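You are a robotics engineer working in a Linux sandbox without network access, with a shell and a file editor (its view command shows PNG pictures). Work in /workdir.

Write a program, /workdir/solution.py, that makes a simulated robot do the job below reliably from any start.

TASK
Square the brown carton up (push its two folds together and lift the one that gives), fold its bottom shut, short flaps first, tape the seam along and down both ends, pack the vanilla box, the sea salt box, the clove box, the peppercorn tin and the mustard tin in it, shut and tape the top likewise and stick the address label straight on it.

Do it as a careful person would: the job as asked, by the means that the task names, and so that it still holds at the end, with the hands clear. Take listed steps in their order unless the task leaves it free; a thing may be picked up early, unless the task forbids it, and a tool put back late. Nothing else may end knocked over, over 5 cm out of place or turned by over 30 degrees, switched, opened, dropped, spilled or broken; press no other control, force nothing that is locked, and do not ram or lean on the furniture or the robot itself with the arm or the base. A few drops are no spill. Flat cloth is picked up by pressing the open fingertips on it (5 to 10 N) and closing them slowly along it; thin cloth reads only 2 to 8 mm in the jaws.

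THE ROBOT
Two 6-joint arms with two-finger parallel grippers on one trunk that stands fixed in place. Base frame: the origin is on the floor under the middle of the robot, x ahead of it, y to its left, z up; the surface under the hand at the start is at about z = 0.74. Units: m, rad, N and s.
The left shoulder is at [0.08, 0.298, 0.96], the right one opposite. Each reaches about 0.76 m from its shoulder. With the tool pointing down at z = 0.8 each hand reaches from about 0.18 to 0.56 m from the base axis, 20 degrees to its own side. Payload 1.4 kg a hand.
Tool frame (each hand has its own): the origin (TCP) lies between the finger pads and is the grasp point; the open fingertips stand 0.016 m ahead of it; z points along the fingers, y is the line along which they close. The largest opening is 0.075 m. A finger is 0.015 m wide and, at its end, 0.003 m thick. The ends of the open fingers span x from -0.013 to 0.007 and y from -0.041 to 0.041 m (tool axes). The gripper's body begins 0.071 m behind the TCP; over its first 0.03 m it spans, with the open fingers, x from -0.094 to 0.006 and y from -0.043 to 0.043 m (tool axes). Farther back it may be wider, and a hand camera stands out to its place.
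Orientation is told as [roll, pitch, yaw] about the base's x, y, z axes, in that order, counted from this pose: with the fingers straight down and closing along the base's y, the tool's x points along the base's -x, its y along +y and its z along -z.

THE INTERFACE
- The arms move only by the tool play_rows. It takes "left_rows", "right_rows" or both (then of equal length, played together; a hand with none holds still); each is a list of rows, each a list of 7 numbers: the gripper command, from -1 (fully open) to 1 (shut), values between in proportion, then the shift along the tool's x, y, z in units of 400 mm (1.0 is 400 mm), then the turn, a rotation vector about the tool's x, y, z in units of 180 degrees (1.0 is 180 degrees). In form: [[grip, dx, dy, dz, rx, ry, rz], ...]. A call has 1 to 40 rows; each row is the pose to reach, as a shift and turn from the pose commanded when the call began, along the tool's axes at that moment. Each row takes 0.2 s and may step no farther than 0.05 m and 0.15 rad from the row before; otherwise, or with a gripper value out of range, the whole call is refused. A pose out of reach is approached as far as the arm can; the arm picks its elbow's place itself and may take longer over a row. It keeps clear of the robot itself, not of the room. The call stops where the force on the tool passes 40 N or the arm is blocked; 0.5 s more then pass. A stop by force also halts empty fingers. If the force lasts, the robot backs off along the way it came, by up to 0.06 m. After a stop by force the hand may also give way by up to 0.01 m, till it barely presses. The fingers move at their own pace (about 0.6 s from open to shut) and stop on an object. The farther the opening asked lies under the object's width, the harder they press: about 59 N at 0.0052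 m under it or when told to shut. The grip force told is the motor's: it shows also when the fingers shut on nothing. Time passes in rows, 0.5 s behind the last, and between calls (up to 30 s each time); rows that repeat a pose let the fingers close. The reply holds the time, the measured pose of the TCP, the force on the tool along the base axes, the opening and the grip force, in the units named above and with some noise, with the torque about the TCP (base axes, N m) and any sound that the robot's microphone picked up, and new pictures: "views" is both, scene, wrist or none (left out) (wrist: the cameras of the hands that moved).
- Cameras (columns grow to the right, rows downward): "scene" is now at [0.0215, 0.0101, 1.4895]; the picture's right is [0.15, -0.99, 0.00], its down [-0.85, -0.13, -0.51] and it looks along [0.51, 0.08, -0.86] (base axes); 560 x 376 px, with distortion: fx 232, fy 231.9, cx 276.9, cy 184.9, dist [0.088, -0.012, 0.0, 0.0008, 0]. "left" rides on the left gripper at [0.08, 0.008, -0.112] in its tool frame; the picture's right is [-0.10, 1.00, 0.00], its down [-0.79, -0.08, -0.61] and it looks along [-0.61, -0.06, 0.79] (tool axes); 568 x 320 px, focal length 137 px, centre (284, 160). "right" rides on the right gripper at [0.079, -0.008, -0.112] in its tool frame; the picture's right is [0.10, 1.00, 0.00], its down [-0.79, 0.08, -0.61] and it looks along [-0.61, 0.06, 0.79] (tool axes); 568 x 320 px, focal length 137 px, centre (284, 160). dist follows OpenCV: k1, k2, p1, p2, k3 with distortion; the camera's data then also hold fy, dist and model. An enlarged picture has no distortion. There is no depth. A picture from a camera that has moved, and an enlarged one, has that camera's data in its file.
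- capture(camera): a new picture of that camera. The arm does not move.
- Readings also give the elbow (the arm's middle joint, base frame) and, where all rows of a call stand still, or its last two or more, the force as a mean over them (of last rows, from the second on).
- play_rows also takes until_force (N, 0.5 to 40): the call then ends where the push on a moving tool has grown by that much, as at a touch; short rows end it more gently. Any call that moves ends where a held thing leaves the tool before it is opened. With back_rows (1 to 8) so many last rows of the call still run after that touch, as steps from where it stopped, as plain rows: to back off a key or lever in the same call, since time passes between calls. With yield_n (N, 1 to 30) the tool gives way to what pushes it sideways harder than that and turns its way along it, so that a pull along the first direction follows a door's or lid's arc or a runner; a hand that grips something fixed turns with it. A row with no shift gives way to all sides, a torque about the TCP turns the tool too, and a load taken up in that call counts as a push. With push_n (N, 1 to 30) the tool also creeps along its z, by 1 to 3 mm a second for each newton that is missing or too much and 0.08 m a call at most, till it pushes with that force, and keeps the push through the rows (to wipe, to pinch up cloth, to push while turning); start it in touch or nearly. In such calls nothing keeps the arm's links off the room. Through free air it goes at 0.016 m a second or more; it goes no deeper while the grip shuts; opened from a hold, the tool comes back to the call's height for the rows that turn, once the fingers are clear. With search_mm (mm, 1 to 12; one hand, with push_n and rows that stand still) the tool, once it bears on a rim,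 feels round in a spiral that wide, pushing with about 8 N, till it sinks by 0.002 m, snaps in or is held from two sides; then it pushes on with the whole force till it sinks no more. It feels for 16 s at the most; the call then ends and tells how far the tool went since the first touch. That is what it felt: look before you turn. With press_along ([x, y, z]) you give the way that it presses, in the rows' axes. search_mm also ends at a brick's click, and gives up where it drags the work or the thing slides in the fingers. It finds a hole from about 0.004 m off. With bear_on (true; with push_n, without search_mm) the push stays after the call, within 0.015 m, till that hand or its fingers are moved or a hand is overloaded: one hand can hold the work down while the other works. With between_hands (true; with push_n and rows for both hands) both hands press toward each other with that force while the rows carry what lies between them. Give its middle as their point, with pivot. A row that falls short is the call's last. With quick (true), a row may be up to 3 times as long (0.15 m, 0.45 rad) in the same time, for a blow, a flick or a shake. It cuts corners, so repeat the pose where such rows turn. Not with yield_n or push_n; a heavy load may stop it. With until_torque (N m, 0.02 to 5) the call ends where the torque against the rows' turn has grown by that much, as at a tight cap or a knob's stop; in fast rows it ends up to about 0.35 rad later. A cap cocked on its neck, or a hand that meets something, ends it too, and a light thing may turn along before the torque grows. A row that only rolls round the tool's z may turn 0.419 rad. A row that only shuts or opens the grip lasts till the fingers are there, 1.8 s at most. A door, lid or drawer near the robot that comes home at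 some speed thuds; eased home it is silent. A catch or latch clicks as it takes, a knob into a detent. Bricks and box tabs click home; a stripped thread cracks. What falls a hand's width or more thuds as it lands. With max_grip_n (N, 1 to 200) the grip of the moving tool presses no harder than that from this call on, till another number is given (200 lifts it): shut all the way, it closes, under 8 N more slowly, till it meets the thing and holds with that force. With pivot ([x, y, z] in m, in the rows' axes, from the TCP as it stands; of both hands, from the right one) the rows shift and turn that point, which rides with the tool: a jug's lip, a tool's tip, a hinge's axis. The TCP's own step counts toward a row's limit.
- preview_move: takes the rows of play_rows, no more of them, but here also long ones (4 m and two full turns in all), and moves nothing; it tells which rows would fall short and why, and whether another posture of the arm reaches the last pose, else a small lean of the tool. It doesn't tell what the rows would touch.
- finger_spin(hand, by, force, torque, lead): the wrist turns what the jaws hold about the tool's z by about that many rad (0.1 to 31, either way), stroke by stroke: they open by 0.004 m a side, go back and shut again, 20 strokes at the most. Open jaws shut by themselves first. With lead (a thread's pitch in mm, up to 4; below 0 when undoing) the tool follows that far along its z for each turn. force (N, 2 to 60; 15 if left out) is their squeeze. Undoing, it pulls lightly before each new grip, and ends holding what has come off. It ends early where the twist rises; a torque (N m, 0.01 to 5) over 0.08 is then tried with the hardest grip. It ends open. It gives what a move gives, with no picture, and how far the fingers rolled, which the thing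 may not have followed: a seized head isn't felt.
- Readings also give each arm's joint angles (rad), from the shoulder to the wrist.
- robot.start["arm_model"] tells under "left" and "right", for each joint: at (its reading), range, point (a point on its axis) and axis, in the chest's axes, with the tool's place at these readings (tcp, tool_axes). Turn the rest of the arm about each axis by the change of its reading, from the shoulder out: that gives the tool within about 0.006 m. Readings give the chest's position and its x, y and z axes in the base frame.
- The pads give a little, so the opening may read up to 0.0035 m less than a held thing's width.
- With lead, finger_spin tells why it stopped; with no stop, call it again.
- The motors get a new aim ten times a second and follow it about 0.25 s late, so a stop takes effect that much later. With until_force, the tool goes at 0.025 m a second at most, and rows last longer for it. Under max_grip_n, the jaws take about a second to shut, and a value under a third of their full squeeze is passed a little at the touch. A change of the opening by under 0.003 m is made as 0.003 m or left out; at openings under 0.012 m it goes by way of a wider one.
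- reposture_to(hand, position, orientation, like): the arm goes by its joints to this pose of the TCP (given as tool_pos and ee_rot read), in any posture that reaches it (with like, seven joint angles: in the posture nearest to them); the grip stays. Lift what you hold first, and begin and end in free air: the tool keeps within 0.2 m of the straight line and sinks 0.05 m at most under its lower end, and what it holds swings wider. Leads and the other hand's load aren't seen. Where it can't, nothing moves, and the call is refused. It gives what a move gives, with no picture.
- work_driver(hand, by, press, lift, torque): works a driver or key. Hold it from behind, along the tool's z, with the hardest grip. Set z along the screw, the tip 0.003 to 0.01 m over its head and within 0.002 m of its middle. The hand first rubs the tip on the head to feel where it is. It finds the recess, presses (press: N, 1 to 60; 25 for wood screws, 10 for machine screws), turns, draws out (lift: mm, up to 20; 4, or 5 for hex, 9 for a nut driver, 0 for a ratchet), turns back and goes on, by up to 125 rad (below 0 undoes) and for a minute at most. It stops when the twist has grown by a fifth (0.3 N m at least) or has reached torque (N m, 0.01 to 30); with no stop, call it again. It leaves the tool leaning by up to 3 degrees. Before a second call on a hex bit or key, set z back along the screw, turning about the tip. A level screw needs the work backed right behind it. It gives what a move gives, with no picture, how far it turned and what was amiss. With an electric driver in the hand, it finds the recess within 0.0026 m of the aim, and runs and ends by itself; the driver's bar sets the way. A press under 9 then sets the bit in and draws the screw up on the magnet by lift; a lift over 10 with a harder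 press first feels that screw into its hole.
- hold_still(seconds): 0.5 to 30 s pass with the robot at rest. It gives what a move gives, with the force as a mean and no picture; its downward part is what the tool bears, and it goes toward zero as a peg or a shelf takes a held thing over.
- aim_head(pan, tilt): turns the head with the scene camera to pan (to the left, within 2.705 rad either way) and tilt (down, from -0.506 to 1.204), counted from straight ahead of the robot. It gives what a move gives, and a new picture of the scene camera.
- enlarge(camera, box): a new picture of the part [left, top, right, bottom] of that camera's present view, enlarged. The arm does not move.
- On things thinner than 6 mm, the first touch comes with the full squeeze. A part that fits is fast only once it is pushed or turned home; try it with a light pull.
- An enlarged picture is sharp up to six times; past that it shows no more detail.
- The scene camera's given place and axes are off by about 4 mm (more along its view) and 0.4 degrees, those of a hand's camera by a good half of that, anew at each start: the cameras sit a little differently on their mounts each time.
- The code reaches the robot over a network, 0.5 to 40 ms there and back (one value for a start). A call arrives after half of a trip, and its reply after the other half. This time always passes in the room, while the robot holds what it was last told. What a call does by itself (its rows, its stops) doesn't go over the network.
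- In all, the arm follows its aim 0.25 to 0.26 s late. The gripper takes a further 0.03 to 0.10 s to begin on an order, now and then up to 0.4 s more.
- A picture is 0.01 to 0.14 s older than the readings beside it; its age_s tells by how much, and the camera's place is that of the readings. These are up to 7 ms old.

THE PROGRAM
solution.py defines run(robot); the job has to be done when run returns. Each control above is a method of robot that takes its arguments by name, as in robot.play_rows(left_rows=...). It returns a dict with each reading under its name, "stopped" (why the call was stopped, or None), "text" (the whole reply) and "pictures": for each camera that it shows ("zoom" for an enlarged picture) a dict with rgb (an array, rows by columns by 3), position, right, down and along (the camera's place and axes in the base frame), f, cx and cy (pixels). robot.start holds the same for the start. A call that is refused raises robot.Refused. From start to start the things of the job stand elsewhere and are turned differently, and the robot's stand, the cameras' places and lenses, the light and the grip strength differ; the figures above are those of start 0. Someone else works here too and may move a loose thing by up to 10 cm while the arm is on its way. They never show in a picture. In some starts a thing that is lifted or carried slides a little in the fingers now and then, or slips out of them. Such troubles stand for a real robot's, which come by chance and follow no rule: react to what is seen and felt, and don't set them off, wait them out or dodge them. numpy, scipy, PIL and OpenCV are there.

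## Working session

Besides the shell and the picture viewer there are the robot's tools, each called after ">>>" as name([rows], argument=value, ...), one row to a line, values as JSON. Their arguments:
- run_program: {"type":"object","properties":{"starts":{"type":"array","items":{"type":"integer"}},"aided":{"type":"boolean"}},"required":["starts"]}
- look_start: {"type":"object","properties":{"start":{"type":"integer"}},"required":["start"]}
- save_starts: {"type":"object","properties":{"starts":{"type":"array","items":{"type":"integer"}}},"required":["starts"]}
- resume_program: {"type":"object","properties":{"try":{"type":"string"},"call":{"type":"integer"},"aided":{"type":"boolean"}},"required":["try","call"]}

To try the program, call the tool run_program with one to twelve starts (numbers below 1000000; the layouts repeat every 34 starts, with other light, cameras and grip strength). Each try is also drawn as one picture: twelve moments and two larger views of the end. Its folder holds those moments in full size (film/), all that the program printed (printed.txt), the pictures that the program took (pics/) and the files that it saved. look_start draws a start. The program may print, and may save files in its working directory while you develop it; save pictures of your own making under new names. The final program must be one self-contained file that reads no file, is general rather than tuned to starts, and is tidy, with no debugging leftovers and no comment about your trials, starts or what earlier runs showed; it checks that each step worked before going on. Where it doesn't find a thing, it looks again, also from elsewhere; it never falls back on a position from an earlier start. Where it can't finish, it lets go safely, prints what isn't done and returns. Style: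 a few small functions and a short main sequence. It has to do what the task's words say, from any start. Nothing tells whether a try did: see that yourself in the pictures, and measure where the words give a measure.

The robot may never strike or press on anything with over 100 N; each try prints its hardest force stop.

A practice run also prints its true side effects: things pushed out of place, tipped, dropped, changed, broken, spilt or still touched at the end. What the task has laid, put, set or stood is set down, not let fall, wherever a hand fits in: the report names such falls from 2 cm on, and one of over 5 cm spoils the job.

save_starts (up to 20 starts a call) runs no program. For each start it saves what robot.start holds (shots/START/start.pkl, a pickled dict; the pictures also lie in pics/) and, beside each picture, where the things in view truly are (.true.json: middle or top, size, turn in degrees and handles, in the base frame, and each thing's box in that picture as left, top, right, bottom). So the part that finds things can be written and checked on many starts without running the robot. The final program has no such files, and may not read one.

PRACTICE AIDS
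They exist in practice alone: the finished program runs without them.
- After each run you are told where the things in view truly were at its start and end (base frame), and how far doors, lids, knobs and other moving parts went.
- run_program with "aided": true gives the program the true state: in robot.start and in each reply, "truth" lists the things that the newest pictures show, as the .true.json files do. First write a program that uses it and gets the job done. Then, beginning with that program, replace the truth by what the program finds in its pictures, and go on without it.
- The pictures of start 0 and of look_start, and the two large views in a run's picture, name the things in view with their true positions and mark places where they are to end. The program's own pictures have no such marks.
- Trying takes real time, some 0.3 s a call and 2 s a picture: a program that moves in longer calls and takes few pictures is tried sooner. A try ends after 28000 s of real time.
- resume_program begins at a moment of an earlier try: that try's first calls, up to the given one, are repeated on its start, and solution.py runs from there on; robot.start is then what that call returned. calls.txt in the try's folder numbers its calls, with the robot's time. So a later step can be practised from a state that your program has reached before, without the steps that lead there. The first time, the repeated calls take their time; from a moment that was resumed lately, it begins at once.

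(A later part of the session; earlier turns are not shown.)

```bash
cd /workdir && wc src/*.py && cat src/a_motion.py src/b_space.py
```

```text
   310   1763  13498 src/a_motion.py
   144   1202   8151 src/b_space.py
   230   1630  12343 src/c_sight.py
   149    935   7017 src/d_things.py
   166   1072   9533 src/e_bench.py
    88    574   4998 src/f_survey.py
   194   1448  10998 src/g_items.py
   248   2042  15191 src/h_carton.py
   164   1097   8887 src/i_flaps.py
   227   1539  12245 src/j_tape.py
   118    921   6918 src/k_label.py
   115    409   4178 src/l_main.py
   170   1538  11695 src/z_dev.py
  2323  16170 125652 total
import contextlib
import copy
import itertools
import re

import cv2
import numpy as np
from scipy import ndimage
from scipy.spatial.transform import Rotation

X, Y, Z = np.eye(3)
DEG = np.pi / 180
DOWN = np.diag([-1.0, 1.0, -1.0])
OPEN, SHUT = 0.075, 0.0
TABLE = 0.74


class Failed(Exception):
    """A step that could not be done."""


class Lost(Failed):
    """A thing that is nowhere to be seen."""


class Stopped(Failed):
    """A move that the robot broke off."""


# ---------------------------------------------------------------- geometry

def vec(*values):
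    return np.array(values, float)


def unit(v):
    return v / np.linalg.norm(v, axis=-1, keepdims=True)


def turn(axis, angle):
    """Rotation matrices about a unit axis, by angles in radians."""
    k = np.cross(np.eye(3), axis)
    angle = np.asarray(angle, float)[..., None, None]
    return np.eye(3) + np.sin(angle) * k + (1 - np.cos(angle)) * (k @ k)


def rx(degrees):
    return turn(X, np.multiply(degrees, DEG))


def ry(degrees):
    return turn(Y, np.multiply(degrees, DEG))


def rz(degrees):
    return turn(Z, np.multiply(degrees, DEG))


def rotvec(R):
    return Rotation.from_matrix(R).as_rotvec()


def apply(R, v):
    return (R @ np.asarray(v, float)[..., None])[..., 0]


def grid(*axes):
    """All combinations of some values, one to a row."""
    return np.stack(np.meshgrid(*axes, indexing='ij'), -1).reshape(-1, len(axes)).astype(float)


def attitude(yaw, lean, roll=0):
    """Tool axes with the fingers leaning from straight down toward yaw, and rolled about themselves."""
    return rz(yaw) @ ry(np.negative(lean)) @ DOWN @ rz(roll)


def wrap(degrees, period=360):
    return (degrees + period / 2) % period - period / 2


# ---------------------------------------------------------------- arms

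LINKS = np.array([[0.02, 0, 0], [0, 0, 0.264], [-0.06, 0, 0.245], [0, 0, 0.074], [0, 0, 0], [0.044, 0, 0.1663]])
AXES = (Z, Y, Y, Y, X, Z)
LOW = vec(-2.0, -1.53, 0.4, -1.535, -1.535, -2.059)
HIGH = vec(2.0, 2.05, 3.05, 1.535, 1.535, 2.059)
STIFFNESS = vec(80, 80, 80, 10, 10, 10)
STICTION = vec(0.008, 0.012, 0.006, 0.006, 0.005, 0.005)


def forward(base, q):
    """Tool place and axes, and the joints' places and axes, for joint angles q (..., 6)."""
    p, R, places, axes = np.broadcast_to(base, q.shape[:-1] + (3,)), np.eye(3), [], []
    for i, (axis, link) in enumerate(zip(AXES, LINKS)):
        R = R @ turn(axis, q[..., i])
        places.append(p)
        axes.append(R @ axis)
        p = p + R @ link
    return p, R, np.stack(places, -2), np.stack(axes, -2)


def inverse(base, p, R, offset=0.0):
    """Joint angles for tool poses, and how far (rad) they stay inside their limits."""
    wrist = p - R @ LINKS[5] - base
    q1 = np.arctan2(wrist[..., 1], wrist[..., 0])
    M = turn(Z, -q1) @ R
    pitch = np.arctan2(M[..., 0, 2], M[..., 2, 2])
    r = np.hypot(wrist[..., 0], wrist[..., 1]) - LINKS[0, 0] - LINKS[3, 2] * np.sin(pitch)
    z = wrist[..., 2] - LINKS[3, 2] * np.cos(pitch)
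    upper, fore = np.linalg.norm(LINKS[1:3], axis=1)
    cosine = (r * r + z * z - upper ** 2 - fore ** 2) / (2 * upper * fore)
    elbow = np.arccos(np.clip(cosine, -1, 1))
    q2 = np.arctan2(r, z) - np.arctan2(fore * np.sin(elbow), upper + fore * np.cos(elbow))
    q3 = elbow - np.arctan2(LINKS[2, 0], LINKS[2, 2])
    q4 = wrap(pitch - q2 - q3, 2 * np.pi)
    q5 = np.arcsin(np.clip(-M[..., 1, 2], -1, 1))
    q = np.stack([q1, q2, q3, q4, q5, np.arctan2(M[..., 1, 0], M[..., 1, 1])], -1)
    return q, np.minimum(np.minimum(q - offset - LOW, HIGH - q + offset).min(-1), 3 * (1 - cosine) - 0.04)


class Hand:
    """One arm: where it is, where it is meant to be, and the command that makes up for its softness."""

    def __init__(self, side, reading):
        self.side, self.sign = side, 1 if side == 'left' else -1
        self.base = self.seat = vec(0.06, 0.3 * self.sign, 0.96)
        self.offset = np.zeros(6)
        self.tip, self.push, self.opening = np.zeros(3), np.zeros(3), OPEN
        self.mass, self.centre, self.load = 0.0, np.zeros(3), np.zeros((0, 4))
        self.bias, self.heading = np.zeros(6), np.zeros(6)
        self.read(reading)
        self.goal = self.command = self.q

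    def read(self, reading):
        R = Rotation.from_euler('xyz', reading[self.side + '_ee_rot']).as_matrix() @ DOWN
        self.q = inverse(self.seat, np.array(reading[self.side + '_tool_pos']), R)[0] + self.offset
        self.width = reading[self.side + '_width']

    def correct(self, shift, offset):
        """Take into account how far the arm's base and joints truly lie from their readings."""
        self.q, self.goal, self.command = (q + offset - self.offset for q in (self.q, self.goal, self.command))
        self.base, self.offset = self.seat + shift, offset

    def told(self, q):
        """The tool's pose as the robot reads it."""
        return forward(self.seat, q - self.offset)[:2]

    def pose(self, q=None):
        """Place of the working point (tip), and the tool's axes."""
        p, R = forward(self.base, self.q if q is None else q)[:2]
        return p + R @ self.tip, R

    def solve(self, p, R):
        return inverse(self.base, p - R @ self.tip, R, self.offset)

    def give(self, q, point, force):
        """How far a force at a point of the tool bends the joints."""
        p, R, places, axes = forward(self.base, q)
        return apply(np.cross(axes, (p + R @ point)[..., None, :] - places), force) / STIFFNESS

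    def aim(self, q, push, heading):
        """The command under which the arm rests at q and pushes with that force."""
        lead = self.give(q, self.centre, 9.81 * self.mass * Z) + self.give(q, self.tip, push)
        return np.clip(q + lead + self.bias + 0.7 * STICTION * heading, LOW + self.offset + 0.005, HIGH + self.offset - 0.005)
< truncated lines 230-259 >
...rn ' '.join(line for line in self.heard.splitlines() if line.startswith('heard'))

    def wait(self, seconds):
        for passed in range(0, seconds, 30):
            self.note(self.robot.hold_still(seconds=min(30, seconds - passed)))

    def steps(self, hand, start, point, count):
        """Joint angles, pushes and openings on the way from one state to a waypoint."""
        q0, push0, opening = start
        t = np.arange(1, count + 1)[:, None] / count
        if 'q' in point:
            q = q0 + t * (point['q'] - q0)
        else:
            (p0, R0), (p1, R1) = hand.pose(q0), self.end(hand, q0, point)
            q, margin = hand.solve(p0 + t * (p1 - p0), Rotation.from_rotvec(t * rotvec(R1 @ R0.T)).as_matrix() @ R0)
            if margin.min() < -0.02:
                raise Failed('the %s hand cannot reach %s' % (hand.side, p1.round(3)))
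        pushes = push0 + t * (np.asarray(point.get('push', push0)) - push0)
        return [(a, b, point.get('opening', opening)) for a, b in zip(q, pushes)]

    @staticmethod
    def end(hand, q0, point):
        p, R = hand.pose(point.get('q', q0))
        return (p if point['p'] is None else np.asarray(point['p'], float)), (R if point['R'] is None else point['R'])

    def rows_needed(self, hand, start, point, speed):
        (p0, R0), (p1, R1) = hand.pose(start[0]), self.end(hand, start[0], point)
        swing = np.abs(point['q'] - start[0]).max() if 'q' in point else 0
        angle = max(swing, np.linalg.norm(rotvec(R1 @ R0.T)))
        change = np.linalg.norm(point.get('push', start[1]) - start[1])
        rows = max(np.linalg.norm(p1 - p0) / (0.2 * speed), angle / min(0.12, 0.05 + speed), change / 3)
        return max(int(np.ceil(rows - 1e-6)), point.get('rows', 1))

    def move(self, routes, speed=0.2, **options):
        """Take each hand through its waypoints, in step with the other."""
        routes = {h: r if isinstance(r, list) else [r] for h, r in routes.items()}
        states = {h: [(h.goal, h.push, h.opening)] for h in routes}
        for i in range(max(map(len, routes.values()))):
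            points = {h: r[i] if i < len(r) else way() for h, r in routes.items()}
            count = max(self.rows_needed(h, states[h][-1], points[h], speed) for h in routes)
            for h in routes:
                states[h] += self.steps(h, states[h][-1], points[h], count)
        frames = [{h: (h.command, h.heading, *states[h][0]) for h in routes}]
        for i in range(1, len(next(iter(states.values())))):
            frame = {}
            for h in routes:
                q, push, opening = states[h][i]
                heading = np.clip(frames[-1][h][1] + (q - states[h][i - 1][0]) / 0.006, -1, 1)
                frame[h] = (h.aim(q, push, heading), heading, q, push, opening)
            frames += self.fill(frames[-1], frame)
        self.play(frames[1:], **options)

    @staticmethod
    def fill(before, after):
        """The frames that lead to the next one within the step limits of a row."""
        count = 1
        for h in after:
            (p0, R0), (p1, R1) = h.told(before[h][0]), h.told(after[h][0])
            count = max(count, int(max(np.linalg.norm(p1 - p0) / 0.046, np.linalg.norm(rotvec(R1 @ R0.T)) / 0.135)) + 1)
        return [{h: (before[h][0] + (after[h][0] - before[h][0]) * k / count, *after[h][1:]) for h in after}
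                for k in range(1, count + 1)]

    def send(self, frames, **options):
        """Play as many frames as fit in one call; gives the reply and how many were played."""
        rows = {}
        for h in frames[0]:
            (p0, R0), (p, R) = h.told(h.command), h.told(np.array([f[h][0] for f in frames]))
            grip = [1 - 2 * min(f[h][4], OPEN) / OPEN for f in frames]
            rows[h.side + '_rows'] = np.column_stack([grip, (p - p0) @ R0 / 0.4, rotvec(R0.T @ R) / np.pi])
        far = np.any([(np.abs(r[:, 1:4]).max(1) > 0.98) | (np.linalg.norm(r[:, 4:], axis=1) > 0.9) for r in rows.values()], 0)
        count = int(np.argmax(far)) if far.any() else len(far)
        reply = self.note(self.robot.play_rows(**{name: r[:count].tolist() for name, r in rows.items()}, **options))
        row = re.search(r'(?:stopped in|the arm can:) row (\d+)', reply['text'])
        return reply, min(int(row[1]), count) if row else count

    def play(self, frames, stalls=3, **options):
        """Play frames. A stop ends them, unless an arm only stalled near its course: then both take up their loads again and go on."""
        while frames:
            reply, count = self.send(frames[:40], **options)
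            for h, state in frames[count - 1].items():
                h.command, h.heading, h.goal, h.push, h.opening = state
            frames, stopped = frames[count:], reply['stopped'] or ''
            short = [h for h in self.hands if h.side + ' hand out of reach' in reply['text']]
            if stopped:
                stalled = stalls and 'blocked;' in stopped and all(h.lag() < 0.03 + 0.05 * h.mass for h in self.hands)
                again = {h: (h.aim(h.q, h.push, h.heading), h.heading, h.q, h.push, h.opening) for h in self.hands}
                for h in self.hands:
                    h.command, h.goal, h.push = h.q, h.q, np.zeros(3)
                if not stalled:
                    raise Stopped(stopped)
                stalls -= 1
                self.play(self.fill({h: (h.q,) for h in self.hands}, again), stalls)
                frames = frames and self.fill({h: (h.command,) for h in self.hands}, frames[0]) + frames[1:]
            elif short:
                for h in short:
                    if not h.push.any():
                        h.reckon()
                raise Stopped('a hand is out of reach')

    def settle(self, *hands):
        """In free air: learn how far the joints rest off their aim, and go to the aim once more."""
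        routes = {}
        for h in hands:
            h.bias = h.bias + h.command - h.aim(h.q, h.push, h.heading)
            routes[h], h.goal = way(q=h.goal, rows=2), h.q
        self.move(routes)

    def track(self, routes, most=6.0, free=np.eye(3), give_up=1.0):
        """Like move, but after each waypoint push harder, by `most` N at the most, toward where a hand lags."""
        extra = {h: np.zeros(3) for h in routes}
        for points in zip(*routes.values()):
            self.move({h: dict(point, push=point['push'] + extra[h]) for h, point in zip(routes, points)}, 0.08)
            for h in routes:
                if h.lag() > give_up:
                    raise Failed('the %s hand is held up' % h.side)
                extra[h] = extra[h] + 160 * free @ (h.pose(h.goal)[0] - h.pose()[0])
                extra[h] *= min(1, most / (np.linalg.norm(extra[h]) + 1e-9))


# ---------------------------------------------------------------- shapes and clearance

LENGTH, WIDTH, HEIGHT, FLAP, BOARD = 0.21, 0.15, 0.101, 0.075, 0.0035


def block(centre, R, size):
    """A box as one row of numbers: centre, half sizes and axes."""
    return np.concatenate([centre, np.divide(size, 2), np.ravel(R)])


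TRUNK = [block(vec(0, 0, 0.7), np.eye(3), (0.355, 0.915, 0.405)), block(vec(-0.005, 0, 1.25), np.eye(3), (0.1, 0.1, 0.7)),
         *(block(vec(0.07, y, 0.94), np.eye(3), (0.13, 0.14, 0.13)) for y in (-0.3, 0.3))]
MOTOR = np.array([[-0.035, 0, 0, 0.032]] + [[*rx(angle) @ vec(-0.059, 0.021, 0), 0.012] for angle in range(0, 360, 45)])


def hand_spheres(opening, sign):
    """Spheres (x, y, z, radius) that outline a hand, in its tool frame."""
    spheres = []
    for z in np.arange(0.014, -0.07, -0.012):
        back = np.interp(z, [-0.071, -0.05, -0.02, 0.016], [-0.094, -0.065, -0.035, -0.013])
        thick = np.interp(z, [-0.06, -0.004, 0.016], [0.024, 0.006, 0.003])
        for x in np.linspace(back + 0.002, 0.005, int((0.007 - back) / 0.022) + 2):
            for y in {0.002, max(0.002, thick - 0.002)} if x > 0 or x < back + 0.003 else {thick / 2}:
                spheres += [(x, side * (opening / 2 + y), z, 0.002) for side in (1, -1)]
    spheres += [(x, y, -0.082, 0.012) for x in np.linspace(-0.083, -0.005, 5) for y in np.linspace(-0.032, 0.032, 4)]
    spheres += [(-0.044, 0, z, 0.031) for z in (-0.105, -0.125, -0.145)] + [(-0.044, 0, -0.17, 0.038)]
    spheres += [(x, 0.006 * sign, -0.115, 0.009) for x in np.arange(-0.005, 0.07, 0.015)]
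    return np.array(spheres + [(0.08, 0.008 * sign, -0.112, 0.018)])


def arm_spheres(hand, q, opening):
    """Centres (..., n, 3) and radii of the spheres that outline the forearm, the wrist with its motor, the hand and its load."""
    p, R, joints, axes = forward(hand.base, q)
    own = np.vstack([hand_spheres(opening, hand.sign), hand.load])
    elbow, wrist, knuckle = joints[..., 2:3, :], joints[..., 3:4, :], joints[..., 4:5, :]
    motor = knuckle + MOTOR[:, :3] @ np.stack([axes[..., 4, :], axes[..., 3, :], np.cross(axes[..., 4, :], axes[..., 3, :])], -2)
    links = [elbow + np.linspace(0, 1, 7)[:, None] * (wrist - elbow), (wrist + knuckle) / 2, motor]
    centres = np.concatenate(links + [p[..., None, :] + own[:, :3] @ np.swapaxes(R, -1, -2)], -2)
    return centres, np.concatenate([np.full(8, 0.042), MOTOR[:, 3], own[:, 3]])


def distance(points, box):
    """Signed distance of points from a box."""
    d = np.abs((points - box[:3]) @ box[6:].reshape(3, 3)) - box[3:6]
    return np.linalg.norm(np.maximum(d, 0), axis=-1) + np.minimum(d.max(-1), 0)


def gaps(hand, q, opening, boxes, spare=0.0):
    """The gap between the arm and each box; what lies within spare of the tip is left out."""
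    centres, radii = arm_spheres(hand, q, opening)
    if spare:
        tip = hand.pose(q)[0][..., None, :]
        reach = np.linalg.norm(centres - tip, axis=-1).reshape(-1, len(radii))[0]
        centres, radii = centres[..., reach > spare, :], radii[reach > spare]
    return np.stack([(distance(centres, box) - radii).min(-1) for box in boxes], -1)


def clearance(hand, q, opening, boxes, spare=0.0):
    """The least gap to the boxes; the trunk's boxes have their margin built in, so its gap counts for more."""
    room = gaps(hand, q, opening, [*TRUNK, *boxes], spare)
    return np.minimum(3 * room[..., :len(TRUNK)].min(-1) + 0.006, room[..., len(TRUNK):].min(-1))


def rate(hand, places, axes, opening, boxes, spare=0.0):
    """How good some paths (path, step) of the tip are, by their room and reach. Under zero they are too tight."""
    q, margin = hand.solve(places, axes)
    margin = margin.min(-1)
    score, fit = np.full(len(q), -99.0), margin > 0.01
    if fit.any():
        room = clearance(hand, q[fit], opening, boxes, spare).min(-1)
        score[fit] = 100 * np.minimum(room, 0.02) + 200 * np.minimum(room - 0.004, 0) + 6 * np.minimum(margin[fit], 0.25)
    return score


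def suited(hand, points, opening, boxes, swings=(0,), leans=(0,), rolls=(0,)):
    """Waypoints with the tool swung, leaned and rolled by as little as leaves it room and reach."""
    g = grid(swings, leans, rolls)
    axes = rz(g[:, :1]) @ np.array([point['R'] for point in points]) @ ry(-g[:, 1:2]) @ rz(g[:, 2:])
    score = rate(hand, np.array([point['p'] for point in points]), axes, opening, boxes, 0.03) - ((g / 20) ** 2).sum(1)
    return [dict(point, R=R) for point, R in zip(points, axes[score.argmax()])]


def beyond(hand, y):
    """An obstacle that keeps a hand to its own side of the table's width at y."""
    return block(vec(0.45, y - 0.15 * hand.sign, 1.04), np.eye(3), (1, 0.33, 0.6))


def carton_panels(centre, R, shear=90, low=(0, 0, 0, 0), high=(0, 0, 0, 0)):
    """Walls and flaps of the carton. Its axes run along the length, across and up; the walls
    come in the order -y, +x, +y, -x, and the flaps' angles count inward from straight."""
    side = WIDTH * vec(np.cos(shear * DEG), np.sin(shear * DEG), 0)
    corners = np.array([0 * X, LENGTH * X, LENGTH * X + side, side]) - (LENGTH * X + WIDTH * Y) / 2
    panels = []
    for i in range(4):
        a, b = corners[i], corners[(i + 1) % 4]
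        run, span = unit(b - a), np.linalg.norm(b - a)
        inward = np.cross(Z, run)
        middle = (a + b) / 2 - inward * BOARD / 2
        panels.append(block(centre + R @ middle, R @ np.column_stack([run, inward, Z]), (span, BOARD, HEIGHT)))
        for up, angle in ((-1, low[i]), (1, high[i])):
            out = up * Z * np.cos(angle * DEG) + inward * np.sin(angle * DEG)
            at = middle + up * Z * (HEIGHT / 2 - BOARD * (i % 2)) + out * FLAP / 2
            panels.append(block(centre + R @ at, R @ np.column_stack([run, np.cross(out, run), out]), (span - 0.006, BOARD, FLAP)))
    return panels


def route(hand, target, boxes, opening):
    """Joint angles to pass through on a short, free way to the target."""
    def squeeze(path):
        q = np.vstack([np.linspace(a, b, int(np.abs(b - a).max() / 0.05) + 2) for a, b in zip(path, path[1:])])
        rough = (wanted - gaps(hand, q[2::4], opening, boxes)).max(initial=-1)
        return rough if rough > best[0] else (wanted - gaps(hand, q, opening, boxes)).max()

    def backed(q):
        p, R = hand.pose(q)
        shifts = np.array([up * Z - back * R[:, 2] for up in (0, 0.04, 0.08, 0.14) for back in (0, 0.04, 0.09)])
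        vias, margin = hand.solve(p + shifts, R)
        return vias[margin > -0.02]

    start = hand.goal
    least = gaps(hand, np.array([start, target]), opening, boxes).min(0)
    wanted = np.minimum(0.025, least - 0.25 * np.abs(least) - 0.002)
    chance, best = np.random.default_rng(0), (0.008, None)
    ends = [(a, b) for a in [start, *backed(start)] for b in [target, *backed(target)]]
    for spread in (0, 0.15, 0.3, 0.5):
        vias = np.mean(ends, 1) + spread * (chance.normal(size=(len(ends), 6)) - vec(0, 1, 0, 0, 0, 0))
        paths = [np.array([start, a, np.clip(via, LOW + 0.05, HIGH - 0.05), b, target]) for (a, b), via in zip(ends, vias)]
        for path in sorted(paths, key=lambda path: np.linalg.norm(np.diff(path, axis=0), axis=1).sum()):
            if best[0] > 0:
                best = min(best, (squeeze(path), path), key=lambda tried: tried[0])
    if best[1] is None:
        raise Failed('the %s hand finds no free way' % hand.side)
    return [b for a, b in zip(best[1], best[1][1:]) if np.abs(b - a).max() > 1e-4] or [target]


def arm_boxes(hand):
    """A few boxes round an arm, for the other arm to keep away from."""
    p, R, joints, axes = forward(hand.base, hand.goal)
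    boxes = [block(p + R @ vec(-0.044, 0, -0.125), R, (0.13, 0.12, 0.19)), block(p + R @ vec(-0.015, 0, -0.015), R, (0.05, hand.opening + 0.03, 0.06)),
             block(p + R @ vec(0.04, 0, -0.112), R, (0.11, 0.04, 0.04)), block(joints[4] - 0.04 * axes[4], R, (0.07, 0.06, 0.06))]
    boxes += [block(s[:3] @ R.T + p, R, 2 * s[3] * np.ones(3)) for s in hand.load]
    return boxes + [block(joints[2] + t * (joints[3] - joints[2]), np.eye(3), (0.1, 0.1, 0.1)) for t in np.linspace(0, 1, 4)]
```

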